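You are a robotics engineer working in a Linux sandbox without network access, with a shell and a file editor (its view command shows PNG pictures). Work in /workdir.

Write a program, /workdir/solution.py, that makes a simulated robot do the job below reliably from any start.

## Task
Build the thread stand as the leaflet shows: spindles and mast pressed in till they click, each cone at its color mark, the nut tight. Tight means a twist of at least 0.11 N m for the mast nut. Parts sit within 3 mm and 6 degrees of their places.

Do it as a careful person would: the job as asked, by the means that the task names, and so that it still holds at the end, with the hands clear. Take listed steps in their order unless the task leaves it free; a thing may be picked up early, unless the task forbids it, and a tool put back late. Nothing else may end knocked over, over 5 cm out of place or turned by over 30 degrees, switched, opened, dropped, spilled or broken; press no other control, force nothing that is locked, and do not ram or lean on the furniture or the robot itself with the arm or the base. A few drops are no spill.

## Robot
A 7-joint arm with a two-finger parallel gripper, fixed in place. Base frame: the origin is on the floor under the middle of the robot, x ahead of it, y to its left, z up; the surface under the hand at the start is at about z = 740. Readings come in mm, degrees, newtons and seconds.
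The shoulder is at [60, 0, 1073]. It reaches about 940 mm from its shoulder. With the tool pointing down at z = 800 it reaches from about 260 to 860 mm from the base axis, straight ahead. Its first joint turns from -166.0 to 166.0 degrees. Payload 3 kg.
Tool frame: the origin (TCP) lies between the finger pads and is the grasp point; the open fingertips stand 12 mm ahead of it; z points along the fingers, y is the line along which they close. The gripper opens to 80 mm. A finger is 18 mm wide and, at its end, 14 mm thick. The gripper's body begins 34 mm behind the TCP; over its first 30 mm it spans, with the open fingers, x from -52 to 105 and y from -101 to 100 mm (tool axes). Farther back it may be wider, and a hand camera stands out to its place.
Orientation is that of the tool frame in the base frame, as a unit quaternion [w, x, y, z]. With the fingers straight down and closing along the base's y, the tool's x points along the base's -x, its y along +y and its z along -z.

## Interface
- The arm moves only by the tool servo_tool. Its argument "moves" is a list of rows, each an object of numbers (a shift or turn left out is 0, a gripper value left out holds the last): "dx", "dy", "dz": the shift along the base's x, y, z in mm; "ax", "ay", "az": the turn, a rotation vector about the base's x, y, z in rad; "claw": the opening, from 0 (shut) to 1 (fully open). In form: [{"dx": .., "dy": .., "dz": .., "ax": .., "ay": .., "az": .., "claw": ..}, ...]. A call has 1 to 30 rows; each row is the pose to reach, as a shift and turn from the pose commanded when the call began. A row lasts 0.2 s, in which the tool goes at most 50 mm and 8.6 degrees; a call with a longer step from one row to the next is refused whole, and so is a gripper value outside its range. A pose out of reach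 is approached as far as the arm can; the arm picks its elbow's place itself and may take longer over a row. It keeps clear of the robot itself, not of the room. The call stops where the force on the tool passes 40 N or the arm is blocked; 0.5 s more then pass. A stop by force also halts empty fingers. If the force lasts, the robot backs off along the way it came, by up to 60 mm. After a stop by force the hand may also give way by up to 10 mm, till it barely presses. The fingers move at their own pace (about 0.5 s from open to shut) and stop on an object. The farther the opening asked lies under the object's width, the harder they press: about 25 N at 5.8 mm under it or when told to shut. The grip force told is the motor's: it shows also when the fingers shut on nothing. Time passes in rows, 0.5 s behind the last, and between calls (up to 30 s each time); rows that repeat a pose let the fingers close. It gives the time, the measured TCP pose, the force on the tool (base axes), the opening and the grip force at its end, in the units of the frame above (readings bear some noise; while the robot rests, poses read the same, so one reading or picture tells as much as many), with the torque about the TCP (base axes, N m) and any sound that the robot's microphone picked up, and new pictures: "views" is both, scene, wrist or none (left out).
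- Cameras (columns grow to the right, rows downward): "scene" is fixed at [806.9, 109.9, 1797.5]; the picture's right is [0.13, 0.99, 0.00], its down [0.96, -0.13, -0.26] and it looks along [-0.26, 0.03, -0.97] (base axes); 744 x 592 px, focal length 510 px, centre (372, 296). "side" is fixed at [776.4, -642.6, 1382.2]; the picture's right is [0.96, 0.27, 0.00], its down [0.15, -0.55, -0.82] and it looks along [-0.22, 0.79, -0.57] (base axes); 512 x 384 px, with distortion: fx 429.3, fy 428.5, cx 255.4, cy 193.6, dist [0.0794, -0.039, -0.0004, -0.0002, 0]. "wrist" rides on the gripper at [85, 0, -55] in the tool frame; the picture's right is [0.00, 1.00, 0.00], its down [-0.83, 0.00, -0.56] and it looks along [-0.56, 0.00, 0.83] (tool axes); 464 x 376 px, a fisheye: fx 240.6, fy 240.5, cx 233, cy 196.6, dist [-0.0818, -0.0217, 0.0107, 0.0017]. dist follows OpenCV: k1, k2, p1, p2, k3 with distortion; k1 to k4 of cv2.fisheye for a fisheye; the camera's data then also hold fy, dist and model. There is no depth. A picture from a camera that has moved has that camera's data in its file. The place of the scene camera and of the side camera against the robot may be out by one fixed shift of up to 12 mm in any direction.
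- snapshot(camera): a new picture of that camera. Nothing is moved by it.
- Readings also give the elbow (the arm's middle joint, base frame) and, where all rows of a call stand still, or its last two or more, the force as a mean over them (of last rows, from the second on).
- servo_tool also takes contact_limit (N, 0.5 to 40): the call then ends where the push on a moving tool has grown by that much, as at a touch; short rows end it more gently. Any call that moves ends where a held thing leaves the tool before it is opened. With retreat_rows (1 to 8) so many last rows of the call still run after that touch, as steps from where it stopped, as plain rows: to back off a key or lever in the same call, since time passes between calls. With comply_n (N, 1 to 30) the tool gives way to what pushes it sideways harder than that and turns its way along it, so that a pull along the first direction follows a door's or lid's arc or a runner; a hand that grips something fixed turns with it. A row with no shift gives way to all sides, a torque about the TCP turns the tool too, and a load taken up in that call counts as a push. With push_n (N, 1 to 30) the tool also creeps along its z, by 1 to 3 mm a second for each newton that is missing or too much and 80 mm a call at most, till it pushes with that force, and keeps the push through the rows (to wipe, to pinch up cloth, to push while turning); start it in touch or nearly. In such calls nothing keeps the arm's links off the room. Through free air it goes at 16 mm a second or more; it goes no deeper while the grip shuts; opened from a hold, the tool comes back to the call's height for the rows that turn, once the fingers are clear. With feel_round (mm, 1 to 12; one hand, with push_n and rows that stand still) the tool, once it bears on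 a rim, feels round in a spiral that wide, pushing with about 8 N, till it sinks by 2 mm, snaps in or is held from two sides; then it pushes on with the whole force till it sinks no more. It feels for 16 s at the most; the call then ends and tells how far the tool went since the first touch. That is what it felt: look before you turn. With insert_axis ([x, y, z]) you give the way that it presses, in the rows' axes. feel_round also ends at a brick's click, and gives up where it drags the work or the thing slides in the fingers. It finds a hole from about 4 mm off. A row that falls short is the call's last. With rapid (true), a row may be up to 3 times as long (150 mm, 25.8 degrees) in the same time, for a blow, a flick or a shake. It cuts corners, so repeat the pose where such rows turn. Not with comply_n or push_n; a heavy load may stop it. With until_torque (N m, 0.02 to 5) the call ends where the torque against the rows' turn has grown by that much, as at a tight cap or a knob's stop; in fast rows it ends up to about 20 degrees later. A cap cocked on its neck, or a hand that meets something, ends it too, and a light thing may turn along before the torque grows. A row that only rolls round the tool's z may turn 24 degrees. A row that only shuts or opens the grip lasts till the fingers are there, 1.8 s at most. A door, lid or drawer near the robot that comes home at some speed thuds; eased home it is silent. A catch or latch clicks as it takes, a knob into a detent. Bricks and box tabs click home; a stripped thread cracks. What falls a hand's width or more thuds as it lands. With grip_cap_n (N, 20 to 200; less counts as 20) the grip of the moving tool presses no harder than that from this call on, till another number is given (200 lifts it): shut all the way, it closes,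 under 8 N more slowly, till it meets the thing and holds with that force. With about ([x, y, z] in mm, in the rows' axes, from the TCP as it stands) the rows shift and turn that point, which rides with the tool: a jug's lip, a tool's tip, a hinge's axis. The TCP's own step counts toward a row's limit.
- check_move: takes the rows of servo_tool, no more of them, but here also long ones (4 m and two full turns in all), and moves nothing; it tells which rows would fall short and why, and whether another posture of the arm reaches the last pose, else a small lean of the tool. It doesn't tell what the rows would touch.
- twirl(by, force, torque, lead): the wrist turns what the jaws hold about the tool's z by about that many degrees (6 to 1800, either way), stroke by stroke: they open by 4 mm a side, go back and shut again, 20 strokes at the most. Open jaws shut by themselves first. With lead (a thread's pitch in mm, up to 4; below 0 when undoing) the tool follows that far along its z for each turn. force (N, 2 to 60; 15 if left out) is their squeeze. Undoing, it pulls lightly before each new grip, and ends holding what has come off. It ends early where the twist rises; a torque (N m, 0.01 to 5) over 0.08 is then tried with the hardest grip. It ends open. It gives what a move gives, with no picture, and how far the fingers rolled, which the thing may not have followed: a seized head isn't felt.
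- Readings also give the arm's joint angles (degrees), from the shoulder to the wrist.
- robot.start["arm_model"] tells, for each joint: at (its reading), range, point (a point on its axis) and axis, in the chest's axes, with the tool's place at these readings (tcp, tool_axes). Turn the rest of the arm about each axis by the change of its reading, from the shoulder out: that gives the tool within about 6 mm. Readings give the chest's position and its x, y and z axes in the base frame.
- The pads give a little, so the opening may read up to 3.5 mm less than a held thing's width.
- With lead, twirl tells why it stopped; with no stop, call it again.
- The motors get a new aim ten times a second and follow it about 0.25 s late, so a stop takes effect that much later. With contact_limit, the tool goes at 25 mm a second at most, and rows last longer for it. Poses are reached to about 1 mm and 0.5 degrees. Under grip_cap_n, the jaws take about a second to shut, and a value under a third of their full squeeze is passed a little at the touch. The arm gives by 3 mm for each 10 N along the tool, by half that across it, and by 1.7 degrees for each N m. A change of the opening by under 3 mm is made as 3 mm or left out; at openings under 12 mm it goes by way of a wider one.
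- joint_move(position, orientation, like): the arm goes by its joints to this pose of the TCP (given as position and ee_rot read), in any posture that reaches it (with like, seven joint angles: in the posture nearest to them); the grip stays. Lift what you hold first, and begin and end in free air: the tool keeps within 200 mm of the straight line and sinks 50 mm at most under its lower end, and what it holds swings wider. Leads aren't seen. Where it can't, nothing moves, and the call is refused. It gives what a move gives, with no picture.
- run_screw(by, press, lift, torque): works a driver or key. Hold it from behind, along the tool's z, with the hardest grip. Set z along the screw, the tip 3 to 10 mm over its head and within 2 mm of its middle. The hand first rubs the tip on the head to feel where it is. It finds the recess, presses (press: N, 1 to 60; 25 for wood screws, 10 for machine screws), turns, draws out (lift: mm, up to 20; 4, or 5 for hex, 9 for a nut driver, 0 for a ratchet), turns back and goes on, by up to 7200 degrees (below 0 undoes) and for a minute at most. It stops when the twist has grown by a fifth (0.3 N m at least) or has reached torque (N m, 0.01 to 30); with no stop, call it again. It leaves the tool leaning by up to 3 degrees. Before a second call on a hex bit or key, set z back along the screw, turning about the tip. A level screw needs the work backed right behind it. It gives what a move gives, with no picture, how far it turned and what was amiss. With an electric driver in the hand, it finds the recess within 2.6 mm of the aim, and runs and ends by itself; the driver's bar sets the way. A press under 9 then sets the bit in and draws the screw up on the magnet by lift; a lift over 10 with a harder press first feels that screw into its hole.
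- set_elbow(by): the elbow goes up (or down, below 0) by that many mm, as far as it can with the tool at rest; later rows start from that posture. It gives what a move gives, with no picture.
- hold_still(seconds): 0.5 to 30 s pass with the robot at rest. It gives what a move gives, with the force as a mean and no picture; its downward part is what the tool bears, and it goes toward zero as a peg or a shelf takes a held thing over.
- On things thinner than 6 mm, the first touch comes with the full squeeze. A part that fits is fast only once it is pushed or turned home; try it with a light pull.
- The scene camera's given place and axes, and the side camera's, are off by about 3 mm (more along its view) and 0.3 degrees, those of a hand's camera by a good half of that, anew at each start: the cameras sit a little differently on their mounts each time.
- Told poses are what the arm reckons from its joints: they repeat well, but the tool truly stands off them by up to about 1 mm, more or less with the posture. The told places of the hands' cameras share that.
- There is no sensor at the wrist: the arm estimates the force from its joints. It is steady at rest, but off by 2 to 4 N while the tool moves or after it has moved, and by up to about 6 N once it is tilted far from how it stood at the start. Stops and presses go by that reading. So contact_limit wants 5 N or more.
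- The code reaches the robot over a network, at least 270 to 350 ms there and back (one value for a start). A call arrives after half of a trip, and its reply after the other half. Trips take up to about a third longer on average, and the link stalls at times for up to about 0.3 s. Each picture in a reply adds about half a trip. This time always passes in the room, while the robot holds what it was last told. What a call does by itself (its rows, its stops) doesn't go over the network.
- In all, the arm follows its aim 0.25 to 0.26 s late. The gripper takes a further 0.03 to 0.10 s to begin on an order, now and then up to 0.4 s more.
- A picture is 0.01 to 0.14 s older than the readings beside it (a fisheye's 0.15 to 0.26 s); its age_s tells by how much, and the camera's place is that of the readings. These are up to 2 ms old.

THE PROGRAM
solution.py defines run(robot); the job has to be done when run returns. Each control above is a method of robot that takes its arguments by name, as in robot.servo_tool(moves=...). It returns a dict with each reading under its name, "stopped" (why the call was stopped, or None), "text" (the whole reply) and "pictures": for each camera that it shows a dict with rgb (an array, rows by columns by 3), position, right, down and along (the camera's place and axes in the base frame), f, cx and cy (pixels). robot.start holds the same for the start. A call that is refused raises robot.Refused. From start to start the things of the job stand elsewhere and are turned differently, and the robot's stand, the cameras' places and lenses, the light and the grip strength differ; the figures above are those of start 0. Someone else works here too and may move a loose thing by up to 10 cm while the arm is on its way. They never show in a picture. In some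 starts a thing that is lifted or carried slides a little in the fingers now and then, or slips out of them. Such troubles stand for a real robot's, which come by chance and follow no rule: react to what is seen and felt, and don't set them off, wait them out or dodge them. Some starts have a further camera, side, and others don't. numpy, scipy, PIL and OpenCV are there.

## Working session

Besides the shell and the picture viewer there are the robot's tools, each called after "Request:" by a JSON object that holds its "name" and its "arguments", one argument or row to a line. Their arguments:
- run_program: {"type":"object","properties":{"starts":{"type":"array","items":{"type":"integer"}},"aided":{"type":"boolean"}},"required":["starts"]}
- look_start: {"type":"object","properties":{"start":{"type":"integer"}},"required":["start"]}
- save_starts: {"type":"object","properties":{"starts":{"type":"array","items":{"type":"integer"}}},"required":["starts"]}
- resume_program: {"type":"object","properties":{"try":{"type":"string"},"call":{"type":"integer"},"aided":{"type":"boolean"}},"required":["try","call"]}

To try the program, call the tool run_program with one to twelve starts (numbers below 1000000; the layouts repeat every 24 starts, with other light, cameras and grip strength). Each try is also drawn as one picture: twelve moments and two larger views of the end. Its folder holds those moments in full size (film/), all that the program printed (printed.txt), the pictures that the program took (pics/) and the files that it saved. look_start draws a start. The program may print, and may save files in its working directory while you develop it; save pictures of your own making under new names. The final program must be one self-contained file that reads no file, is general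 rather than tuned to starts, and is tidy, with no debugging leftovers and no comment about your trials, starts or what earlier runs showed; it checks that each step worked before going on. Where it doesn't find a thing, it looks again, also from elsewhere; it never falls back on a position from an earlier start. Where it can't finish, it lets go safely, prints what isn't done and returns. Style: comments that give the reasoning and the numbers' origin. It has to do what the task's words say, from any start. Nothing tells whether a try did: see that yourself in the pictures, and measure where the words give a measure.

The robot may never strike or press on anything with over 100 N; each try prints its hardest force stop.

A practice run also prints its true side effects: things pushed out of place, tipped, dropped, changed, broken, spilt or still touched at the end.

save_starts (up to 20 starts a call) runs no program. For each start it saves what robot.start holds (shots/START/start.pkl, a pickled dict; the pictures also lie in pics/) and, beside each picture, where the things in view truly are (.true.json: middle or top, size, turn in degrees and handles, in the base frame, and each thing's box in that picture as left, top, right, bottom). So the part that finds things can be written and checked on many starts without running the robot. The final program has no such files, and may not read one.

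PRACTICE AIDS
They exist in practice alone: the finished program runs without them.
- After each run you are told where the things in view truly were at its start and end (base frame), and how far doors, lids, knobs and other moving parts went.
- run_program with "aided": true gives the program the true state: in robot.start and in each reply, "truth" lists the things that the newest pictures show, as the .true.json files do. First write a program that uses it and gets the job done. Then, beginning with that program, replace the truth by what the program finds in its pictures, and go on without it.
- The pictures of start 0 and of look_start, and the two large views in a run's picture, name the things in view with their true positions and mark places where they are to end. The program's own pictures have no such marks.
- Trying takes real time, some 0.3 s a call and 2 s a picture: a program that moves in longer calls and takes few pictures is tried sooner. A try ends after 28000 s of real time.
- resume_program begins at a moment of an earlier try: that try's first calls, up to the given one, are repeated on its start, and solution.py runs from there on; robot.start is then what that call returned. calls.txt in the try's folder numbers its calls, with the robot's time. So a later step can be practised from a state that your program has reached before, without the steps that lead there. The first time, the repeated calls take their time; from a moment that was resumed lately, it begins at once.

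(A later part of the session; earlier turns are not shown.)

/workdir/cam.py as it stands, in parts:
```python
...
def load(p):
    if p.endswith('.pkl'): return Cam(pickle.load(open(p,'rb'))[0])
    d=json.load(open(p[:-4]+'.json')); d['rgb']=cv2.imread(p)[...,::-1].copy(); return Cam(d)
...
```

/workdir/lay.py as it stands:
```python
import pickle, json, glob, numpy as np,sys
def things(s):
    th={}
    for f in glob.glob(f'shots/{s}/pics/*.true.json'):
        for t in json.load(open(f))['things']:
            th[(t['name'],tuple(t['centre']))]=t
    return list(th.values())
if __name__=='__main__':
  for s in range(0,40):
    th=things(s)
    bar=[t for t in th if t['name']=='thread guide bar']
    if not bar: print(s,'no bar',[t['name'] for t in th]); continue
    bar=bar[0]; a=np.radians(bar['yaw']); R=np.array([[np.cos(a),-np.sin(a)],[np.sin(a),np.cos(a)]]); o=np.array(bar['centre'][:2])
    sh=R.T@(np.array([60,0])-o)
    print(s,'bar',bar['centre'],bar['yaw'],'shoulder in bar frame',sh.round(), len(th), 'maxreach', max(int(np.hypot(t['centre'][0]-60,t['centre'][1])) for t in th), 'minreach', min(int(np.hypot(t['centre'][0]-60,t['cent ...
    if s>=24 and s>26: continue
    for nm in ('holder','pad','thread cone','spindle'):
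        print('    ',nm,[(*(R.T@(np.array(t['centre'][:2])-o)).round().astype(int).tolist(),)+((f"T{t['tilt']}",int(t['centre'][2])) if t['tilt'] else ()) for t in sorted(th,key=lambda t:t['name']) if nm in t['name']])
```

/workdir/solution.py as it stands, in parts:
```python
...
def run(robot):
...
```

```bash
mkdir -p /workdir/src && cd /workdir && cat > src/a_base.py <<'EOF'
"""Builds the thread stand of the leaflet.

Order of work (the leaflet's): spindles, foam pads, cone holders, lower mast, cones, upper
mast, guide bar, nut.

Lengths are mm and angles degrees. Once the stand's base has been found, everything is
reckoned in the kit's frame: x along the row of spindle holes, y from that row toward the
leaflet, z up with the table at TABLE. The kit's dimensions were measured in close views of
the hand camera; where the kit stands and where its parts lie is found anew in every run.
"""
import cv2
import numpy as np
from scipy.optimize import least_squares
from scipy.spatial.transform import Rotation

EX, EY, UP = np.eye(3)

TABLE, BOARD, BASE = 740.0, 749.0, 771.0           # heights of the three top faces
TABLE_AREA = (-555, 555, -340, 330)                # x from, x to, y from, y to
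BOARD_AREA = (-405, 405, -285, 35)
BASE_AREA = (-152, 152, -161, -61)
RACK_AREA, RACK = (-402, -168, -25, 5), 767.0      # the block that the rods come in
SPINDLE_HOLES = np.array([[x, -127.0, BASE] for x in (-112.5, -37.5, 37.5, 112.5)])
MAST_HOLE = np.array([0.0, -81.0, BASE])
BASE_HOLES = np.vstack([SPINDLE_HOLES, MAST_HOLE])
HOLE_DEPTH = 16.0


class Failed(Exception):
    """A step did not work; the message says what was seen or felt."""


# ---------------------------------------------------------------------------- geometry

def unit(v):
    return v / (np.linalg.norm(v, axis=-1, keepdims=True) + 1e-12)


def length(v):
    return float(np.linalg.norm(v))


def turn(vector):
    """Matrix of a rotation vector given in degrees."""
    return Rotation.from_rotvec(vector, degrees=True).as_matrix()


def turn_between(start, end):
    """Rotation vector, in degrees, that takes one orientation to another."""
    return Rotation.from_matrix(end @ start.T).as_rotvec(degrees=True)


def angle_between(a, b):
    return float(np.degrees(np.arctan2(length(np.cross(a, b)), a @ b)))


def swing(a, b):
    """Rotation vector of the least turn from direction a to direction b."""
    axis = np.cross(a, b)
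    if length(axis) < 1e-9:
        axis = np.cross(a, EX + 0.1 * EY)
    return unit(axis) * angle_between(a, b)


def compass(heading):
    return np.array([np.cos(np.radians(heading)), np.sin(np.radians(heading)), 0.0])


def bearing(v):
    return float(np.degrees(np.arctan2(v[1], v[0])))


def wrap(angle, middle=0.0):
    return (angle - middle + 180) % 360 - 180 + middle


def hand_down(heading, tilt=0.0):
    """Tool axes with the fingers down and the hand camera facing along heading.

    A tilt above 0 makes the fingers point toward the heading, too.
    """
    ahead = compass(heading)
    across = np.cross(UP, ahead)
    return turn(-tilt * across) @ np.column_stack([-ahead, across, -UP])


def heading_and_lean(axes):
    """Splits tool axes into a heading and the lean (a rotation vector) away from plumb."""
    lean = swing(-UP, axes[:, 2])
    return bearing(-(turn(-lean) @ axes[:, 0])), lean


def inside(area, points, margin=0.0):
    x, y = points[..., 0], points[..., 1]
    return ((x > area[0] - margin) & (x < area[1] + margin)
            & (y > area[2] - margin) & (y < area[3] + margin))


class Pose:
    """A frame: its origin, and its axes as the columns of a matrix."""

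    def __init__(self, origin, axes):
        self.origin, self.axes = np.array(origin, float), np.array(axes, float)

    def __matmul__(self, other):
        return Pose(self.out(other.origin), self.axes @ other.axes)

    def inverse(self):
        return Pose(-self.origin @ self.axes, self.axes.T)

    def out(self, points):
        """From this frame to the one that it is given in."""
        return points @ self.axes.T + self.origin

    def into(self, points):
        return (points - self.origin) @ self.axes

    def shifted(self, by):
        return Pose(self.origin + by, self.axes)

    def at_height(self, z):
        return self.shifted((z - self.origin[2]) * UP)


IDENTITY = Pose(np.zeros(3), np.eye(3))
EOF
cat > src/b_view.py <<'EOF'


# ---------------------------------------------------------------------------- pictures

class View:
    """A picture with its camera (pinhole, radial or fisheye), placed in the kit's frame."""

    def __init__(self, picture, kit=IDENTITY, mount=np.zeros(6)):
        self.picture = picture
        self.rgb = np.asarray(picture["rgb"], np.float32)
        axes = np.column_stack([picture["right"], picture["down"], picture["along"]])
        told = Pose(picture["position"], Rotation.from_matrix(axes).as_matrix())
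        self.pose = kit.inverse() @ told @ Pose(mount[:3], turn(mount[3:]))
        self.focal = np.array([picture["f"], picture.get("fy") or picture["f"]], float)
        self.centre = np.array([picture["cx"], picture["cy"]], float)
        self.fisheye = picture.get("model") == "fisheye"
        self.dist = np.asarray(picture.get("dist", np.zeros(5)), float)
        self.hand = None            # the hand's blocks, where they may hide things

    def project(self, points):
        q = self.pose.into(points)
        k = self.dist
        if self.fisheye:
            r = np.hypot(q[..., 0], q[..., 1]) + 1e-9
            t = np.minimum(np.arctan2(r, q[..., 2]), 1.4)
            s = t * t
            scale = t * (1 + s * (k[0] + s * (k[1] + s * (k[2] + s * k[3])))) / r
        else:
            depth = np.maximum(q[..., 2], 1.0)
            s = np.minimum((q[..., 0] ** 2 + q[..., 1] ** 2) / depth ** 2, 1.5)
            scale = (1 + s * (k[0] + s * (k[1] + s * k[4]))) / depth
        return q[..., :2] * scale[..., None] * self.focal + self.centre

    def shows(self, pixels):
        """Which pixels lie in the picture and, for the fisheye, in its image circle."""
        rows, columns = self.rgb.shape[:2]
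        ok = inside((0, columns - 1, 0, rows - 1), pixels, -3)
        if self.fisheye:
            ok &= np.linalg.norm(pixels - self.centre, axis=-1) < 0.92 * self.focal[0]
        return ok

    def colours(self, pixels):
        return sample(self.rgb, pixels)


def sample(image, pixels):
    """Values of an image between its pixels."""
    flat = pixels.reshape(-1, pixels.shape[-2], 2).astype(np.float32)
    values = cv2.remap(image, flat, None, cv2.INTER_LINEAR, borderMode=cv2.BORDER_REPLICATE)
    return values.reshape(pixels.shape[:-1] + image.shape[2:])


class Plan:
    """A picture redrawn to scale on a level plane; columns run along x and rows along y."""

    def __init__(self, view, area, z, step):
        self.corner, self.step = np.array([area[0], area[2], z], float), step
        x, y = np.meshgrid(np.arange(area[0], area[1], step), np.arange(area[2], area[3], step))
        self.points = np.dstack([x, y, np.full_like(x, z)]).astype(float)
        pixels = view.project(self.points)
        self.rgb, self.valid = view.colours(pixels), view.shows(pixels)

    def point(self, column, row):
        return self.corner + self.step * np.array([column, row, 0.0])


def disc(radius):
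    size = 2 * int(round(radius)) + 1
    return cv2.getStructuringElement(cv2.MORPH_ELLIPSE, (size, size))


def dark_holes(view, area, z, diameter):
    """Middles of round dark holes in a bright level face."""
    plan = Plan(view, area, z, diameter / 12)
    grey = cv2.GaussianBlur(plan.rgb.mean(axis=2), (0, 0), 1.0)
    # Closing with a disc wider than the hole gives the brightness of the face round it.
    depth = 1 - grey / (cv2.morphologyEx(grey, cv2.MORPH_CLOSE, disc(11)) + 1)
    count, labels, stats, _ = cv2.connectedComponentsWithStats(
        ((depth > 0.4) & plan.valid).astype(np.uint8))
    holes = []
    for i in range(1, count):
        _, _, width, height, size = stats[i]
        if 35 < size < 230 and max(width, height) < 1.4 * min(width, height) \
                and size > 0.62 * width * height:
            rows, columns = np.nonzero(cv2.dilate((labels == i).astype(np.uint8), disc(2)))
            weight = np.clip(depth[rows, columns] - 0.2, 0, 0.35)
            holes.append(plan.point(columns @ weight / weight.sum(), rows @ weight / weight.sum()))
    return np.array(holes).reshape(-1, 3)


def match_holes(found, pattern, tolerance):
    """Lays a rigid pattern of holes on the found ones; gives pairs (pattern index, point)."""
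    best, best_cost = [], np.inf
    for i, j in zip(*np.triu_indices(len(pattern), 1)):
        span = pattern[j] - pattern[i]
        gaps = np.linalg.norm(found[:, None] - found[None], axis=-1)
        for a, b in zip(*np.nonzero(abs(gaps - length(span)) < tolerance)):
            axes = turn(UP * (bearing(found[b] - found[a]) - bearing(span)))
            laid = (pattern - (pattern[i] + pattern[j]) / 2) @ axes.T + (found[a] + found[b]) / 2
            miss = np.linalg.norm(laid[:, None] - found[None], axis=-1)
            # Of two equal matches, the one that turns the pattern less wins.
            cost = np.minimum(miss.min(axis=1), tolerance).sum() + 0.2 * tolerance * (1 - axes[0, 0])
            if cost < best_cost:
                best_cost = cost
                best = [(k, found[m.argmin()]) for k, m in enumerate(miss) if m.min() < tolerance]
    return best


def kit_in_scene(view):
    """The kit's frame as the scene camera shows it, and how well it matches (up to 1).

    The wooden board with the white base and bar on it is matched at every turn. Wood is
    told from the grey table and the white parts by red exceeding blue.
    """
    step, half = 6.0, 450
    plan = Plan(view, (-600, 1500, -1350, 1350), BOARD + 8, step)
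    red, blue = plan.rgb[..., 0], plan.rgb[..., 2]
    warmth = cv2.GaussianBlur((red - blue) / (red + blue + 60) * plan.valid, (0, 0), 1.0)
    x, y = np.meshgrid(*[np.arange(-half, half + 1, step)] * 2)
    middle = np.array([0.0, (BOARD_AREA[2] + BOARD_AREA[3]) / 2, 0.0])
    best = (-1.0, IDENTITY)
    for yaw in range(0, 360, 3):
        axes = turn(UP * yaw)
        points = np.dstack([x, y, 0 * x]) @ axes + middle
        white = inside(BASE_AREA, points) | inside((-130, 130, -11, 11), points)
        wood = inside(BOARD_AREA, points) & ~white
        used = inside(BOARD_AREA, points, 36)
        template = ((wood - wood[used].mean()) * used).astype(np.float32)
        match = cv2.matchTemplate(warmth, template, cv2.TM_CCORR)
        _, _, _, (column, row) = cv2.minMaxLoc(match)
        patch = warmth[row:row + len(x), column:column + len(x)]
        quality = np.corrcoef(patch[used], template[used])[0, 1]
        if quality > best[0]:
            origin = plan.point(column, row) + [half, half, 0] - axes @ middle
            best = (quality, Pose([origin[0], origin[1], 0], axes))
    return best[1], best[0]


def calibrate(sightings, kit):
    """Fits the kit's frame and the hand camera's mount to sightings of the base's holes.

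    The spreads that hold the fit are the stated ones of the mount (2 mm, 0.2 degrees) and of
    the told poses (1 mm).
    """
    def frames(x):
        return kit @ Pose(x[:3], turn(UP * x[3])), x[4:]

    def misses(x):
        frame, mount = frames(x)
        pixels = [(View(picture, frame, mount).project(BASE_HOLES[index]) - seen).ravel() / 0.3
                  for picture, index, seen in sightings]
        return np.concatenate(pixels + [x[2:3] / 1.0, x[4:7] / 2.0, x[7:] / 0.2])

    fit = least_squares(misses, np.zeros(10), loss="soft_l1", f_scale=2.0, diff_step=1e-4)
    return *frames(fit.x), 0.3 * float(np.sqrt(np.mean(fit.fun[:-7] ** 2)))
EOF
cat > t.py <<'EOF'
import pickle,time,json,glob
exec(open('src/a_base.py').read()+open('src/b_view.py').read())
from lay import things
for s in range(40):
    d=pickle.load(open(f'shots/{s}/start.pkl','rb'))
    t=time.time(); kit,q=kit_in_scene(View(d['pictures']['scene']))
    bar=[t for t in things(s) if t['name']=='thread guide bar'][0]
    print(s,round(q,2),(kit.origin[:2]-bar['centre'][:2]).round(),round(wrap(bearing(kit.axes[:,0])-bar['yaw'])),round(time.time()-t,1), list(d['pictures']), d['position'], d['joint angles'][0])
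print({k:v for k,v in d['pictures']['scene'].items() if k!='rgb'})
EOF
python3 t.py
```

```text
0 0.75 [-3. -9.] 0 0.5 ['scene', 'wrist', 'side'] [445.2, 216.0, 1092.7] 29.3
1 0.65 [10.  3.] 0 0.5 ['scene', 'wrist', 'side'] [218.5, 441.4, 1072.7] 67.5
2 0.58 [-180. -177.] -180 0.5 ['scene', 'wrist', 'side'] [526.1, 83.8, 1006.2] 10.1
3 0.74 [ 3. -9.] 0 0.5 ['scene', 'wrist', 'side'] [378.0, 412.4, 1030.0] 51.7
4 0.75 [-9.  3.] 0 0.5 ['scene', 'wrist', 'side'] [235.2, 438.2, 1086.6] 65.7
5 0.75 [-9.  2.] 0 0.4 ['scene', 'wrist', 'side'] [430.6, -79.9, 999.9] -10.8
6 0.73 [-4.  1.] 0 0.5 ['scene', 'wrist', 'side'] [385.7, 294.4, 1002.9] 41.6
7 0.73 [ 4. -5.] 0 0.4 ['scene', 'wrist', 'side'] [364.8, 354.5, 1063.6] 49.1
8 0.71 [ 2. -7.] 0 0.5 ['scene', 'wrist', 'side'] [495.0, 211.3, 1047.3] 25.9
9 0.71 [ 8. -4.] 0 0.4 ['scene', 'wrist', 'side'] [444.3, 72.8, 1046.3] 9.0
10 0.7 [-8.  9.] 0 0.5 ['scene', 'wrist', 'side'] [356.6, 431.6, 1079.2] 54.6
11 0.63 [10. -5.] 0 0.5 ['scene', 'wrist', 'side'] [249.8, 379.8, 1038.6] 62.4
12 0.72 [ 0. -5.] 0 0.5 ['scene', 'wrist', 'side'] [381.5, 409.9, 1008.4] 51.6
13 0.66 [-3.  3.] 0 0.5 ['scene', 'wrist', 'side'] [413.8, 253.2, 1003.3] 35.1
14 0.57 [-4.  2.] 0 0.5 ['scene', 'wrist', 'side'] [510.8, 195.1, 1046.8] 23.3
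15 0.67 [3. 4.] 0 0.4 ['scene', 'wrist', 'side'] [447.3, -97.3, 1088.2] -12.2
16 0.78 [-9. -9.] 0 0.5 ['scene', 'wrist', 'side'] [469.3, -123.3, 1012.7] 5.6
17 0.74 [  4. -13.] 0 0.5 ['scene', 'wrist', 'side'] [111.0, 398.9, 1019.5] 76.9
18 0.69 [-9.  3.] 0 0.5 ['scene', 'wrist', 'side'] [257.6, 446.6, 1073.3] 65.8
19 0.66 [8. 1.] 0 0.5 ['scene', 'wrist', 'side'] [435.6, 315.6, 994.7] 39.7
20 0.73 [-2.  9.] 0 0.5 ['scene', 'wrist', 'side'] [-3.4, 419.3, 992.8] 51.6
21 0.73 [0. 9.] 0 0.5 ['scene', 'wrist', 'side'] [-26.7, 483.4, 1090.7] 53.3
22 0.7 [-3.  9.] 0 0.5 ['scene', 'wrist', 'side'] [229.0, 324.0, 1022.9] 58.5
23 0.69 [9. 8.] 0 0.5 ['scene', 'wrist', 'side'] [481.0, -158.1, 1094.8] -3.8
24 0.74 [3. 3.] 0 0.5 ['scene', 'wrist', 'side'] [372.2, 418.4, 1082.6] 53.2
25 0.56 [-2.  9.] 0 0.5 ['scene', 'wrist', 'side'] [399.9, 391.6, 1049.2] 47.7
26 0.75 [ 2. -7.] 0 0.5 ['scene', 'wrist', 'side'] [66.7, 392.5, 1089.9] 70.7
27 0.71 [3. 3.] 0 0.3 ['scene', 'wrist', 'side'] [334.0, 351.8, 1101.8] 51.7
28 0.79 [ 3. -9.] 0 0.3 ['scene', 'wrist', 'side'] [466.8, 133.3, 1044.2] 17.7
29 0.69 [-15.   2.] 0 0.3 ['scene', 'wrist', 'side'] [557.4, 32.1, 1093.1] 3.2
30 0.5 [-4.  7.] 0 0.3 ['scene', 'wrist', 'side'] [253.2, 399.8, 1021.8] 62.1
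31 0.72 [10.  7.] 0 0.5 ['scene', 'wrist', 'side'] [398.6, 276.1, 1046.7] 37.4
32 0.74 [-4. -1.] 0 0.5 ['scene', 'wrist', 'side'] [191.1, 329.1, 1000.9] 67.7
33 0.71 [ 8. -4.] 0 0.5 ['scene', 'wrist', 'side'] [370.9, -175.5, 1023.6] -22.0
34 0.72 [-2.  9.] 0 0.5 ['scene', 'wrist', 'side'] [194.7, 411.2, 1091.5] 66.6
35 0.7 [-2.  1.] 0 0.5 ['scene', 'wrist', 'side'] [78.0, 517.6, 1080.6] 72.3
36 0.72 [-6.  7.] 0 0.5 ['scene', 'wrist', 'side'] [418.3, 139.0, 1082.9] 36.1
37 0.73 [3. 3.] 0 0.5 ['scene', 'wrist', 'side'] [166.9, 487.6, 1049.6] 77.0
38 0.72 [14. -4.] 0 0.5 ['scene', 'wrist', 'side'] [194.4, 386.5, 1047.7] 69.0
39 0.74 [-9. -2.] 0 0.5 ['scene', 'wrist', 'side'] [441.5, -44.0, 1076.9] -4.8
{'position': array([ 391. , -424. , 1839.7]), 'right': array([0.9688, 0.2479, 0.    ]), 'down': array([ 0.2454, -0.9588, -0.1435]), 'along': array([-0.0356,  0.139 , -0.9896]), 'f': 551.5, 'cx': 372.0, 'cy': 296.0, 'age_s': 0.079}
```

```bash
cd /workdir && python3 - <<'EOF'
s=open('src/b_view.py').read()
s=s.replace('''        quality = np.corrcoef(patch[used], template[used])[0, 1]
        if quality > best[0]:
            origin = plan.point(column, row) + [half, half, 0] - axes @ middle
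            best = (quality, Pose([origin[0], origin[1], 0], axes))
''','''        quality = np.corrcoef(patch[used], template[used])[0, 1]
        origin = plan.point(column, row) + [half, half, 0] - axes @ middle
        kit = Pose([origin[0], origin[1], 0], axes)
        # The leaflet faces whoever works here, so the robot is in front of the board.
        if quality > best[0] and kit.into(np.zeros(3))[1] < BOARD_AREA[2]:
            best = (quality, kit)
''')
s=s.replace('''    def colours(self, pixels):
        return sample(self.rgb, pixels)
''','''    def colours(self, pixels):
        return sample(self.rgb, pixels)

    @cached_property
    def tone(self):
        """Brightness and two colour differences, as logarithms so that shade cancels."""
        r, g, b = np.moveaxis(np.log(cv2.GaussianBlur(self.rgb, (0, 0), 0.6) + 25), 2, 0)
        return np.dstack([(r + g + b) / 3, 1.2 * (r - b), 0.8 * (r + b - 2 * g)])

    @cached_property
    def edges(self):
        """Each pixel's edge as a vector at twice its angle: near 1 long at a clear edge."""
        tone = cv2.GaussianBlur(self.tone, (0, 0), 0.6)
        gx, gy = (cv2.Sobel(tone, cv2.CV_32F, i, 1 - i) / 8 for i in (1, 0))
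        xx, yy, xy = (cv2.GaussianBlur(v.sum(axis=2), (0, 0), 0.8)
                      for v in (gx * gx, gy * gy, gx * gy))
        return np.dstack([xx - yy, 2 * xy]) / (xx + yy + EDGE ** 2)[..., None]
''')
s=s.replace('''class View:
''','''EDGE = 0.02         # the change of tone per pixel of a faint edge, about twice the grain's


class View:
''')
open('src/b_view.py','w').write(s)
s=open('src/a_base.py').read()
s=s.replace("import cv2\n","from functools import cached_property\n\nimport cv2\n",1)
open('src/a_base.py','w').write(s)
EOF
cat > src/c_shapes.py <<'EOF'


# ---------------------------------------------------------------------------- shapes

class Block:
    """A box, given by its limits (x from, x to, y from, y to, z from, z to) in a frame."""

    def __init__(self, limits, frame=IDENTITY):
        low, high = np.array(limits[::2], float), np.array(limits[1::2], float)
        self.half = (high - low) / 2
        self.pose = frame @ Pose((high + low) / 2, np.eye(3))

    def distance(self, points):
        q = abs(self.pose.into(points)) - self.half
        return np.linalg.norm(np.maximum(q, 0), axis=-1) + np.minimum(q.max(axis=-1), 0)

    def skin(self, spacing):
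        """Points on its faces."""
        ticks = [np.linspace(-h, h, int(np.ceil(2 * h / spacing)) + 1) for h in self.half]
        grid = np.stack(np.meshgrid(*ticks), axis=-1).reshape(-1, 3)
        return self.pose.out(grid[(abs(grid) > self.half - 1e-6).any(axis=1)])


class Kind:
    """A round part: its outline as (height, radius) from the foot up, and its bores' radii."""

    def __init__(self, name, profile, bores=(0, 0)):
        self.name, self.bores = name, bores
        self.heights, self.radii = np.array(profile, float).T
        self.height = self.heights[-1]

    def radius(self, height):
        return np.interp(height, self.heights, self.radii)


SPINDLE = Kind("spindle", [(0, 4), (91, 4)])
LOWER_MAST = Kind("lower mast", [(0, 4), (16, 4), (16.1, 7), (118, 7)], (0, 4.3))
UPPER_MAST = Kind("upper mast", [(0, 4), (16, 4), (16.1, 6), (117, 6), (117.1, 3), (135, 3)])
PAD = Kind("foam pad", [(0, 25), (9, 25)], (5, 5))
HOLDER = Kind("cone holder", [(0, 16), (38, 11.5)], (4.5, 4.5))
NUT = Kind("nut", [(0, 12), (16, 12)], (3.5, 3.5))
CONES = {colour: Kind(colour + " cone", [(0, 27.5), (94, 20), (97, 11.5), (106, 11.5)], (17, 9))
         for colour in ("red", "yellow", "green", "blue")}


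class Part:
    """A round part somewhere. Its pose has the origin at its middle and z toward its top."""

    def __init__(self, kind, middle, axis=UP):
        self.kind = kind
        self.pose = Pose(middle, turn(swing(UP, np.asarray(axis, float))))

    @classmethod
    def standing(cls, kind, foot):
        return cls(kind, np.asarray(foot, float) + UP * kind.height / 2)

    @property
    def middle(self):
        return self.pose.origin

    @property
    def axis(self):
        return self.pose.axes[:, 2]

    @property
    def tilt(self):
        return angle_between(self.axis, UP)

    def point(self, height):
        """The point of its axis so far above its foot."""
        return self.middle + self.axis * (height - self.kind.height / 2)

    def moved(self, frame):
        return Part(self.kind, frame.out(self.middle), frame.axes @ self.axis)

    def distance(self, points):
        q = self.pose.into(points)
        half = self.kind.height / 2
        radial = np.hypot(q[..., 0], q[..., 1]) - self.kind.radius(q[..., 2] + half)
        axial = abs(q[..., 2]) - half
        return (np.hypot(np.maximum(radial, 0), np.maximum(axial, 0))
                + np.minimum(np.maximum(radial, axial), 0))

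    def skin(self, spacing):
        heights = np.linspace(0, self.kind.height, int(self.kind.height / spacing) + 2)
        angles = np.radians(np.arange(0, 360, 30))
        h, a = (v.ravel() for v in np.meshgrid(heights, angles))
        r = self.kind.radius(h)
        return self.pose.out(np.c_[r * np.cos(a), r * np.sin(a), h - self.kind.height / 2])

    def outline(self, eye, spacing=2.5):
        """Points and tangents of the edges that face the eye, and which of them are bold.

        Outlines against the background and the rims of bores are bold; a crease between two
        faces that are both in sight may show little.
        """
        kind = self.kind
        eye = self.pose.into(eye) + UP * kind.height / 2
        away, toward = np.hypot(eye[0], eye[1]), np.arctan2(eye[1], eye[0])
        h = np.r_[0, kind.heights, kind.height] 
        r = np.r_[kind.bores[0], kind.radii, kind.bores[1]]
        normal = unit(np.c_[np.diff(h), -np.diff(r)])       # of each face: outward, upward
        # A face is in sight at the angles a from the eye's side where gain * cos(a) > bar.
        gain = normal[:, 0] * away
        bar = normal[:, 0] * r[:-1] - normal[:, 1] * (eye[2] - h[:-1])
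        rows = []
        for i in np.nonzero(r)[0]:
            a = np.linspace(0, 2 * np.pi, int(np.clip(6.3 * r[i] / spacing, 14, 48)), False)
            faces = [j for j in (i - 1, i) if 0 <= j < len(gain)]
            in_sight = sum((gain[j] * np.cos(a) > bar[j]).astype(int) for j in faces)
            a, bold = a[in_sight > 0] + toward, in_sight[in_sight > 0] == 1
            rows.append(np.c_[r[i] * np.cos(a), r[i] * np.sin(a), h[i] + 0 * a,
                              -np.sin(a), np.cos(a), 0 * a, bold])
        for j in np.nonzero((abs(bar) < abs(gain)) & (np.diff(h) > 2))[0]:
            count = int(np.clip((h[j + 1] - h[j]) / spacing, 2, 24))
            t = (np.arange(count)[:, None] + 0.5) / count
            for a in toward + np.array([-1, 1]) * np.arccos(bar[j] / gain[j]):
                start, end = (np.array([r[k] * np.cos(a), r[k] * np.sin(a), h[k]])
                              for k in (j, j + 1))
                rows.append(np.c_[start + t * (end - start),
                                  np.tile(np.r_[unit(end - start), 1], (count, 1))])
        rows = np.vstack(rows)
        return (self.pose.out(rows[:, :3] - UP * kind.height / 2),
                rows[:, 3:6] @ self.pose.axes.T, rows[:, 6] > 0)


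def hand_blocks(opening, frame=IDENTITY):
    """The gripper in the tool's frame: (fingers, body, hand camera).

    The sizes are the stated ones, told apart into boxes from pictures of the hand.
    """
    fingers = []
    for side in (-1, 1):
        for inner, outer, z in ((0, 14, (-5, 12)), (2, 20, (-20, -5)), (4, 26, (-34, -20))):
            y = sorted(side * (opening / 2 + v) for v in (inner, outer))
            fingers.append(Block((-9.5, 9.5, *y, *z), frame))
    body = [Block(limits, frame) for limits in (
        (-21, 21, -102, 102, -50, -34), (-30, 30, -103, 103, -120, -50),
        (-52, -30, -16, 16, -87, -42))]
    return fingers, body, [Block((30, 110, -16, 16, -95, -47), frame)]


def fixtures():
    """What stays where it is. The table is taken to go on, as the robot's stand is as high."""
    # The leaflet leans back by 32 degrees from the board's rear edge.
    leaflet = Block((-213, 213, 0, 60, -10, 302), Pose([0, 34, BOARD], turn(-32 * EX)))
    rests = [Block((x - 7, x + 7, -18, 18, BOARD, 769)) for x in (-100, 100)]
    return [Block((-3000, 3000, -3000, 3000, 0, TABLE)), Block((*BOARD_AREA, 700, BOARD)),
            Block((*BASE_AREA, 700, BASE)), Block((*RACK_AREA, 700, RACK)), leaflet, *rests]


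def clearance(points, things, most=60.0):
    """The least distance from points to things, counted up to most."""
    middle = (points.min(axis=0) + points.max(axis=0)) / 2
    reach = np.linalg.norm(points - middle, axis=1).max()
    for thing in things:
        if thing.distance(middle) - reach < most:
            most = min(most, thing.distance(points).min())
    return float(most)
EOF
cat > src/e_arm.py <<'EOF'


# ---------------------------------------------------------------------------- the arm

class Joints:
    """The arm's model: which poses it reaches with the elbow up, and where its links then are."""

    MARGIN = 6.0        # kept from each joint's limit; the model is good to about 6 mm

    def __init__(self, start):
        model = start["arm_model"]
        chest = Pose(start["chest position"], np.array(start["chest axes"], float).T)
        self.at = np.radians(model["at"])
        self.low, self.high = np.radians(np.array(model["range"], float).T
                                         + [[self.MARGIN], [-self.MARGIN]])
        self.points = chest.out(np.array(model["point"], float))
        self.axes = unit(np.array(model["axis"], float) @ chest.axes.T)
        tool_axes = Rotation.from_matrix(np.array(model["tool_axes"], float).T).as_matrix()
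        self.tool = chest @ Pose(model["tcp"], tool_axes)
        self.shoulder = self.points[1]

    def forward(self, q):
        """For rows of joint angles: the joints' points and axes, the TCP and the tool's axes."""
        axes, shift = np.tile(np.eye(3), (len(q), 1, 1)), np.zeros((len(q), 3))
        joint_points, joint_axes = [], []
        for point, axis, angle in zip(self.points, self.axes, (q - self.at).T):
            joint_points.append(axes @ point + shift)
            joint_axes.append(axes @ axis)
            axes = axes @ Rotation.from_rotvec(angle[:, None] * axis).as_matrix()
            shift = joint_points[-1] - axes @ point
        return (np.stack(joint_points, 1), np.stack(joint_axes, 1),
                axes @ self.tool.origin + shift, axes @ self.tool.axes)

    def solve(self, poses):
        """For poses in the base frame: whether each is reached, and its wrist and elbow."""
        goal, goal_axes = np.array([p.origin for p in poses]), np.array([p.axes for p in poses])
        first = np.array([bearing(p.origin - 200 * p.axes[:, 2] - self.shoulder) for p in poses])
        heading = np.array([heading_and_lean(p.axes)[0] for p in poses])
        q = np.tile([0.0, 10, 0, 110, 0, 60, 0], (len(poses), 1))
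        q[:, 0], q[:, 6] = first, wrap(first - heading, -45)
        q = np.radians(q)
        free = np.array([1, 1, 0, 1, 1, 1, 1])      # the third joint at 0 keeps the elbow up
        for _ in range(30):
            points, axes, tcp, tool_axes = self.forward(q)
            miss = np.c_[(goal - tcp) / 300, Rotation.from_matrix(
                goal_axes @ tool_axes.transpose(0, 2, 1)).as_rotvec()]
            rates = np.concatenate([np.cross(axes, tcp[:, None] - points) / 300, axes], 2)
            rates = rates * free[:, None]
            step = rates @ np.linalg.solve(rates.transpose(0, 2, 1) @ rates + 0.002 * np.eye(6),
                                           miss[..., None])
            q = np.clip(q + np.clip(step[..., 0], -0.35, 0.35), self.low, self.high)
        # An elbow bent by less than 35 degrees is nearly stretched and holds the tool badly.
        reached = (abs(miss).max(axis=1) < 0.004) & (q[:, 3] > np.radians(35))
        return reached, points[:, 4], points[:, 3]


class Slipped(Failed):
    """The held thing has left the fingers."""


class Arm:
    """The robot's calls in the kit's frame, with the commanded pose kept track of."""

    FAST, CAREFUL, SLOW = 45.0, 20.0, 4.0       # mm a row

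    def __init__(self, robot):
        self.robot = robot
        self.joints = Joints(robot.start)
        self.kit, self.mount = IDENTITY, np.zeros(6)
        self.note(robot.start)
        self.aim = self.pose

    def set_frame(self, kit):
        change = kit.inverse() @ self.kit
        self.kit, self.pose, self.aim = kit, change @ self.pose, change @ self.aim

    @property
    def shoulder(self):
        return self.kit.into(self.joints.shoulder)

    def note(self, reply):
        self.reply = reply
        told = Rotation.from_quat(np.roll(reply["ee_rot"], -1)).as_matrix()
        self.pose = self.kit.inverse() @ Pose(reply["position"], told)
        self.opening, self.squeeze = reply["opening"], reply["finger_force"]
        return reply

    def reaches(self, poses):
        reached, wrist, elbow = self.joints.solve([self.kit @ p for p in poses])
        return reached, self.kit.into(wrist), self.kit.into(elbow)

    def look(self, camera="wrist"):
        picture = self.robot.snapshot(camera=camera)["pictures"][camera]
        if camera != "wrist":
            return View(picture, self.kit)
        view = View(picture, self.kit, self.mount)
        fingers, body, _ = hand_blocks(self.opening, self.pose)
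        view.hand, view.tool = fingers + body[:2], self.pose
        return view

    def follow(self, path, opening=None, **options):
        """Runs the poses as rows. Gives why it stopped, or None."""
        for first in range(0, len(path), 30):
            rows = []
            for pose in path[first:first + 30]:
                shift = self.kit.axes @ (pose.origin - self.aim.origin)
                spin = self.kit.axes @ np.radians(turn_between(self.aim.axes, pose.axes))
                rows.append(dict(zip(("dx", "dy", "dz", "ax", "ay", "az"),
                                     map(float, np.r_[shift, spin]))))
                if opening is not None:
                    rows[-1]["claw"] = float(np.clip(opening / 80, 0, 1))
            stopped = self.note(self.robot.servo_tool(moves=rows, **options))["stopped"]
            self.aim = self.pose if stopped else pose
            if stopped:
                return stopped
        return None

    def move(self, path, opening=None):
        """A move through free air, which has to arrive."""
        stopped = self.follow(path + path[-1:], opening)
        if stopped and "left the tool" in stopped:
            raise Slipped("it slipped out of the fingers")
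        if stopped:
            raise Failed("the arm was stopped: " + stopped)
        # Poses are reached to about 1 mm and 0.5 degrees. More than that is left over from
        # a push, which has moved the commanded pose.
        if self.misses(path[-1]) > 1.3:
            self.aim = self.pose
            self.follow(line(self.aim, path[-1], self.CAREFUL) + path[-1:])
            if self.misses(path[-1]) > 4:
                self.aim = self.pose
                raise Failed("the arm fell short of its pose")

    def misses(self, goal):
        return max(length(self.pose.origin - goal.origin),
                   1.5 * length(turn_between(self.pose.axes, goal.axes)))

    def go(self, goal, speed=CAREFUL, opening=None):
        self.move(line(self.aim, goal, speed), opening)

    def feel(self, goal, limit, speed=SLOW):
        """Goes straight toward the goal till the push grows by limit (N). True at a touch."""
        start = self.aim
        stopped = self.follow(line(start, goal, speed), contact_limit=limit)
        if stopped and "left the tool" in stopped:
            raise Slipped("it slipped out of the fingers")
        if stopped:
            way = unit(goal.origin - start.origin)      # the command stays on the row's line
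            self.aim = start.shifted(way * (way @ (self.pose.origin - start.origin)))
        return bool(stopped)

    def grip(self, opening):
        self.follow([self.aim] * 2, opening)

    def heard(self, *sounds):
        return any(sound in row for row in self.reply["text"].splitlines()
                   if row.startswith("heard") for sound in sounds)


def paced(pose_at, speed):
    """Rows along a path (a pose for each share from 0 to 1), with a gentle start and end."""
    shares = np.linspace(0, 1, 13)
    poses = [pose_at(s) for s in shares]
    turn_rate = min(8.0, 1.0 + speed / 5)       # degrees a row; 8.6 are allowed
    effort = np.cumsum([0] + [max(length(b.origin - a.origin) / speed, 1e-6,
                                  length(turn_between(a.axes, b.axes)) / turn_rate)
                              for a, b in zip(poses, poses[1:])])
    steps = np.ones(int(np.ceil(effort[-1])))
    if len(steps) > 1 and speed > Arm.CAREFUL / 2:
        steps = np.r_[0.5, steps[1:], 0.5]
    return [pose_at(s) for s in np.interp(steps.cumsum() / steps.sum() * effort[-1], effort, shares)]


def line(start, goal, speed):
    spin = turn_between(start.axes, goal.axes)
    return paced(lambda s: Pose(start.origin + s * (goal.origin - start.origin),
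                                turn(s * spin) @ start.axes), speed)


def arc(start, goal, shoulder, speed):
    """Rows that swing round the shoulder, turning the hand the way that its last joint can."""
    def polar(pose, near):
        offset = pose.origin - shoulder
        side = wrap(bearing(offset), near)
        heading, lean = heading_and_lean(pose.axes)
        # The last joint lets the hand face from 119 degrees right to 209 left of the arm.
        return np.r_[side, length(offset[:2]), pose.origin[2],
                     side + wrap(heading - side, 45), turn(-side * UP) @ lean]

    def pose_at(share):
        side, radius, z, heading, *lean = a + share * (b - a)
        return Pose(shoulder + radius * compass(side) + (z - shoulder[2]) * UP,
                    turn(turn(side * UP) @ lean) @ hand_down(heading))

    a = polar(start, 0)
    b = polar(goal, a[0])
    return paced(pose_at, speed)
EOF
cat > dev_wrap.py <<'EOF'


# ============================================================ development wrapper (not in the final file)
import pickle as _pk, time as _tm
np.set_printoptions(precision=1, suppress=True, linewidth=200)
class _Rec:
    def __init__(s, robot):
        s._r = robot; s.start = robot.start; s.Refused = robot.Refused; s.n = 0; s.t0 = _tm.time(); s.t = 0
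        s.f = open('log.pkl', 'wb'); s.txt = open('log.txt', 'w'); s.truth = robot.start.get('truth', [])
        s.save('start', {}, robot.start)
    def save(s, name, kw, r):
        r = dict(r)
        if r.get('pictures'):
            r['pictures'] = {k: dict(v, rgb=cv2.imencode('.png', v['rgb'][..., ::-1])[1]) for k, v in r['pictures'].items()}
        _pk.dump((name, kw, r), s.f); s.f.flush()
    def __getattr__(s, name):
        def call(**kw):
            try:
                r = getattr(s._r, name)(**kw)
            except s._r.Refused as e:
                s.save(name, kw, dict(refused=str(e))); print('REFUSED', name, e); raise
            s.n += 1; s.t = r.get('time', s.t); s.truth = r.get('truth', s.truth)
            s.save(name, kw, r)
            return r
        return call
EOF
cat > build.sh <<'EOF'
#!/bin/bash
# build.sh final | build.sh dev_tail.py
cd /workdir
if [ "$1" = final ]; then cat src/*.py > solution.py; else cat src/*.py dev_wrap.py $1 > solution.py; fi
python3 -c "import ast;ast.parse(open('/workdir/solution.py').read())" && wc -l solution.py
EOF
chmod +x build.sh
cat > t.py <<'EOF'
import pickle,time,json,glob
exec(''.join(open(f).read() for f in sorted(glob.glob('src/*.py'))))
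np.set_printoptions(precision=1,suppress=True,linewidth=200)
d=pickle.load(open('shots/0/start.pkl','rb'))
J=Joints(d)
for z in (770,850,1000):
  for tilt in (-45,-20,0,20,35,50):
    rs=np.arange(200,1000,10); t=time.time()
    ok,w,e=J.solve([Pose([60+r,0,z],hand_down(0,tilt)) for r in rs])
    ok2,w,e=J.solve([Pose([60+r,0,z],hand_down(180,-tilt)) for r in rs])
    ok3,w,e=J.solve([Pose([60+r,0,z],hand_down(90,tilt)) for r in rs])
    f=lambda ok:(rs[ok].min(),rs[ok].max(),int(ok.sum()-(rs[ok].max()-rs[ok].min())/10-1)) if ok.any() else None
    print(z,tilt,np.array(f(ok)),np.array(f(ok2)),np.array(f(ok3)),round(time.time()-t,2))
EOF
python3 t.py
```

```text
770 -45 [200 620   0] [200 620   0] [210 770   0] 0.1
770 -20 [250 720   0] [250 720   0] [250 790   0] 0.1
770 0 [320 790   0] [320 790   0] [320 790   0] 0.1
770 20 [400 850   0] [400 850   0] [250 790   0] 0.1
770 35 [600 880   0] [600 880   0] [240 780   0] 0.1
770 50 [760 890   0] [760 890   0] [200 760   0] 0.1
850 -45 [200 630   0] [200 630   0] [260 780   0] 0.1
850 -20 [260 720   0] [260 720   0] [310 800   0] 0.1
850 0 [340 800   0] [340 800   0] [340 800   0] 0.1
850 20 [400 860   0] [400 860   0] [310 800   0] 0.1
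850 35 [520 900   0] [520 900   0] [290 790   0] 0.1
850 50 [730 910   0] [730 910   0] [250 780   0] 0.1
1000 -45 [200 620   0] [200 620   0] [260 780   0] 0.1
1000 -20 [210 710   0] [210 710   0] [290 790   0] 0.1
1000 0 [300 790   0] [300 790   0] [300 790   0] 0.1
1000 20 [390 860   0] [390 860   0] [290 790   0] 0.1
1000 35 [440 900   0] [440 900   0] [270 780   0] 0.1
1000 50 [530 930   0] [530 930   0] [250 780   0] 0.1
```

```bash
cd /workdir && cat > tail_cm.py <<'EOF'
def run(robot):
    robot=_Rec(robot); a=Arm(robot); sh=a.shoulder
    side=bearing(a.pose.origin-sh)
    def rows(path):
        return [dict(zip(("dx","dy","dz","ax","ay","az"),map(float,np.r_[p.origin-a.aim.origin,np.radians(turn_between(a.aim.axes,p.axes))]))) for p in path]
    n=0
    for z in (770,880):
      for dh,tilt in ((0,0),(90,0),(0,20),(0,-20),(0,35),(0,48),(90,30)):
        out=[]
        for r in (200,240,270,300,340,400,500,600,700,780,810,850,880,910):
            g=Pose([*(sh+r*compass(side))[:2],z],hand_down(side+dh,tilt))
            t=_tm.time(); rep=robot.check_move(moves=rows([g.at_height(1000),g]))
            if n<3 or (r==910 and tilt==0 and z==770): print(r,{k:v for k,v in rep.items()},_tm.time()-t)
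            n+=1
            out.append((r,int(a.reaches([g])[0][0]),rep['text'][:0]))
    for r in (400,300,260,230):
        g=Pose([*(sh+r*compass(side))[:2],900],hand_down(side))
        print(r,a.follow(arc(a.aim,g,sh,45)+[g]),a.pose.origin-g.origin,a.reply['joint angles'],a.reply['text'][-300:])
    for r in (400,700,800,840):
        g=Pose([*(sh+r*compass(side))[:2],1100],hand_down(side))
        print(r,a.follow(arc(a.aim,g.at_height(1100),sh,45)+[g]),a.pose.origin-g.origin,a.reply['joint angles'])
EOF
./build.sh tail_cm.py
```

```text
704 solution.py
```

Request:
{"name": "run_program", "arguments": {
  "starts": [21]
}}

```text
start 21: the program ran to its end; ended at 90 s after 204 calls; force stops 0; side effects: none; picture: runs/008_start21/film.png
truly, at the start (base frame, mm): foam pad middle [27.0, 429.0, 751.0], turned 124.0 degrees; cone holder middle [-73.0, 605.0, 768.0], turned 37.0 degrees; yellow thread cone middle [683.0, 538.0, 802.0], turned 43.0 degrees; foam pad middle [128.0, 569.0, 753.0], turned 175.0 degrees; cone holder middle [256.0, 479.0, 768.0], turned 29.0 degrees; green thread cone middle [565.0, 667.0, 802.0], turned 0.0 degrees; foam pad middle [156.0, 428.0, 751.0], turned 175.0 degrees; cone holder middle [359.0, 449.0, 768.0], turned 83.0 degrees; red thread cone middle [565.0, 562.0, 802.0], turned 0.0 degrees; foam pad middle [120.0, 645.0, 753.0], turned 34.0 degrees; cone holder middle [486.0, 499.0, 768.0], turned -83.0 degrees; blue thread cone middle [700.0, 642.0, 802.0], turned -13.0 degrees; thread guide bar middle [330.0, 722.0, 765.0], turned 0.0 degrees; spindle middle [-55.0, 712.0, 794.0], turned 0.0 degrees; spindle middle [-15.0, 712.0, 794.0], turned 0.0 degrees; spindle middle [25.0, 712.0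, 794.0], turned 0.0 degrees
truly, at the end (base frame, mm): foam pad middle [27.0, 429.0, 751.0], turned 124.0 degrees; cone holder middle [-73.0, 605.0, 768.0], turned 37.0 degrees; yellow thread cone middle [683.0, 538.0, 802.0], turned 43.0 degrees; foam pad middle [128.0, 569.0, 753.0], turned 175.0 degrees; cone holder middle [256.0, 479.0, 768.0], turned 29.0 degrees; green thread cone middle [565.0, 667.0, 802.0], turned 0.0 degrees; foam pad middle [156.0, 428.0, 751.0], turned 175.0 degrees; cone holder middle [359.0, 449.0, 768.0], turned 83.0 degrees; red thread cone middle [565.0, 562.0, 802.0], turned 0.0 degrees; foam pad middle [120.0, 645.0, 753.0], turned 34.0 degrees; cone holder middle [486.0, 499.0, 768.0], turned -83.0 degrees; blue thread cone middle [700.0, 642.0, 802.0], turned -13.0 degrees; thread guide bar middle [330.0, 722.0, 765.0], turned 0.0 degrees; spindle middle [-55.0, 712.0, 794.0], turned 0.0 degrees; spindle middle [-15.0, 712.0, 794.0], turned 0.0 degrees; spindle middle [25.0, 712.0, 794.0], turned 0.0 degrees
': 'would fall short: row 1, 2 (row 1: the arm is stretched; short by 124.0 mm and 29.0 degrees; no clear posture reaches the last pose from here)', 'would fall short': 'row 1, 2 (row 1: the arm is stretched; short by 124.0 mm and 29.0 degrees; no clear posture reaches the last pose from here)', 'pictures': {}} 0.7265024185180664
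910 {'stopped': None, 'text': "would fall short: row 1, 2 (row 1: the arm would meet the robot's body; short by 343.0 mm and 135.0 degrees; no clear posture reaches the last pose from here)", 'would fall short': "row 1, 2 (row 1: the arm would meet the robot's body; short by 343.0 mm and 135.0 degrees; no clear posture reaches the last pose from here)", 'pictures': {}} 0.5843639373779297
400 None [ 0.1  0.4 -0.3] [67.0, -7.7, 34.7, 156.0, 9.0, 30.5, -6.5] ue: [0.02, -0.07, 0.07]
opening: 80.0
finger_force: 0.0
joint angles: [67.0, -7.7, 34.7, 156.0, 9.0, 30.5, -6.5]
elbow: [26.0, 40.8, 1394.9]
joints allow a turn about the tool's z of: [140.0, -200.0]
chest position: [-0.0, -0.0, 1073.0]
chest axes: [[1.0, 0.0, 0.0], [0.0, 1.0, 0.0], [0.0, 0.0, 1.0]]
300 None [0.3 0.4 0.3] [77.5, -26.8, 29.8, 172.9, 24.7, 33.0, -16.6]  [0.03, -0.01, -0.05]
opening: 80.0
finger_force: 0.0
joint angles: [77.5, -26.8, 29.8, 172.9, 24.7, 33.0, -16.6]
elbow: [3.0, -67.7, 1387.0]
joints allow a turn about the tool's z of: [60.0, -250.0]
chest position: [-0.0, -0.0, 1073.0]
chest axes: [[1.0, 0.0, 0.0], [0.0, 1.0, 0.0], [0.0, 0.0, 1.0]]
260 None [-4.3 28.5 -0.3] [69.6, -31.9, 41.2, 173.7, 35.5, 36.9, -23.8] , 1374.1]
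out of reach, approached as far as the arm can: row 1 (row 1: the arm would meet the robot's body; short by 29.0 mm and 0.0 degrees)
joints allow a turn about the tool's z of: [0.0, -180.0]
chest position: [-0.0, -0.0, 1073.0]
chest axes: [[1.0, 0.0, 0.0], [0.0, 1.0, 0.0], [0.0, 0.0, 1.0]]
230 None [-9.7 58.1 -0.3] [69.6, -31.8, 41.2, 173.7, 35.5, 36.9, -23.7] , 1374.1]
out of reach, approached as far as the arm can: row 1 (row 1: the arm would meet the robot's body; short by 30.0 mm and 0.0 degrees)
joints allow a turn about the tool's z of: [0.0, -180.0]
chest position: [-0.0, -0.0, 1073.0]
chest axes: [[1.0, 0.0, 0.0], [0.0, 1.0, 0.0], [0.0, 0.0, 1.0]]
400 None [-10.2  58.4   0. ] [58.4, -21.2, 38.1, 131.7, 14.1, 66.0, -11.5]
700 None [-10.4  58.1  -0.3] [84.6, 51.1, 36.7, 42.7, -27.8, 92.4, 8.2]
800 None [  5.6 -31.5  -0.4] [91.4, 59.2, 33.8, 25.4, -29.0, 98.9, 5.0]
840 None [ 11.6 -71.1  -0.4] [93.3, 60.3, 29.8, 22.4, -26.0, 99.8, 4.1]
```

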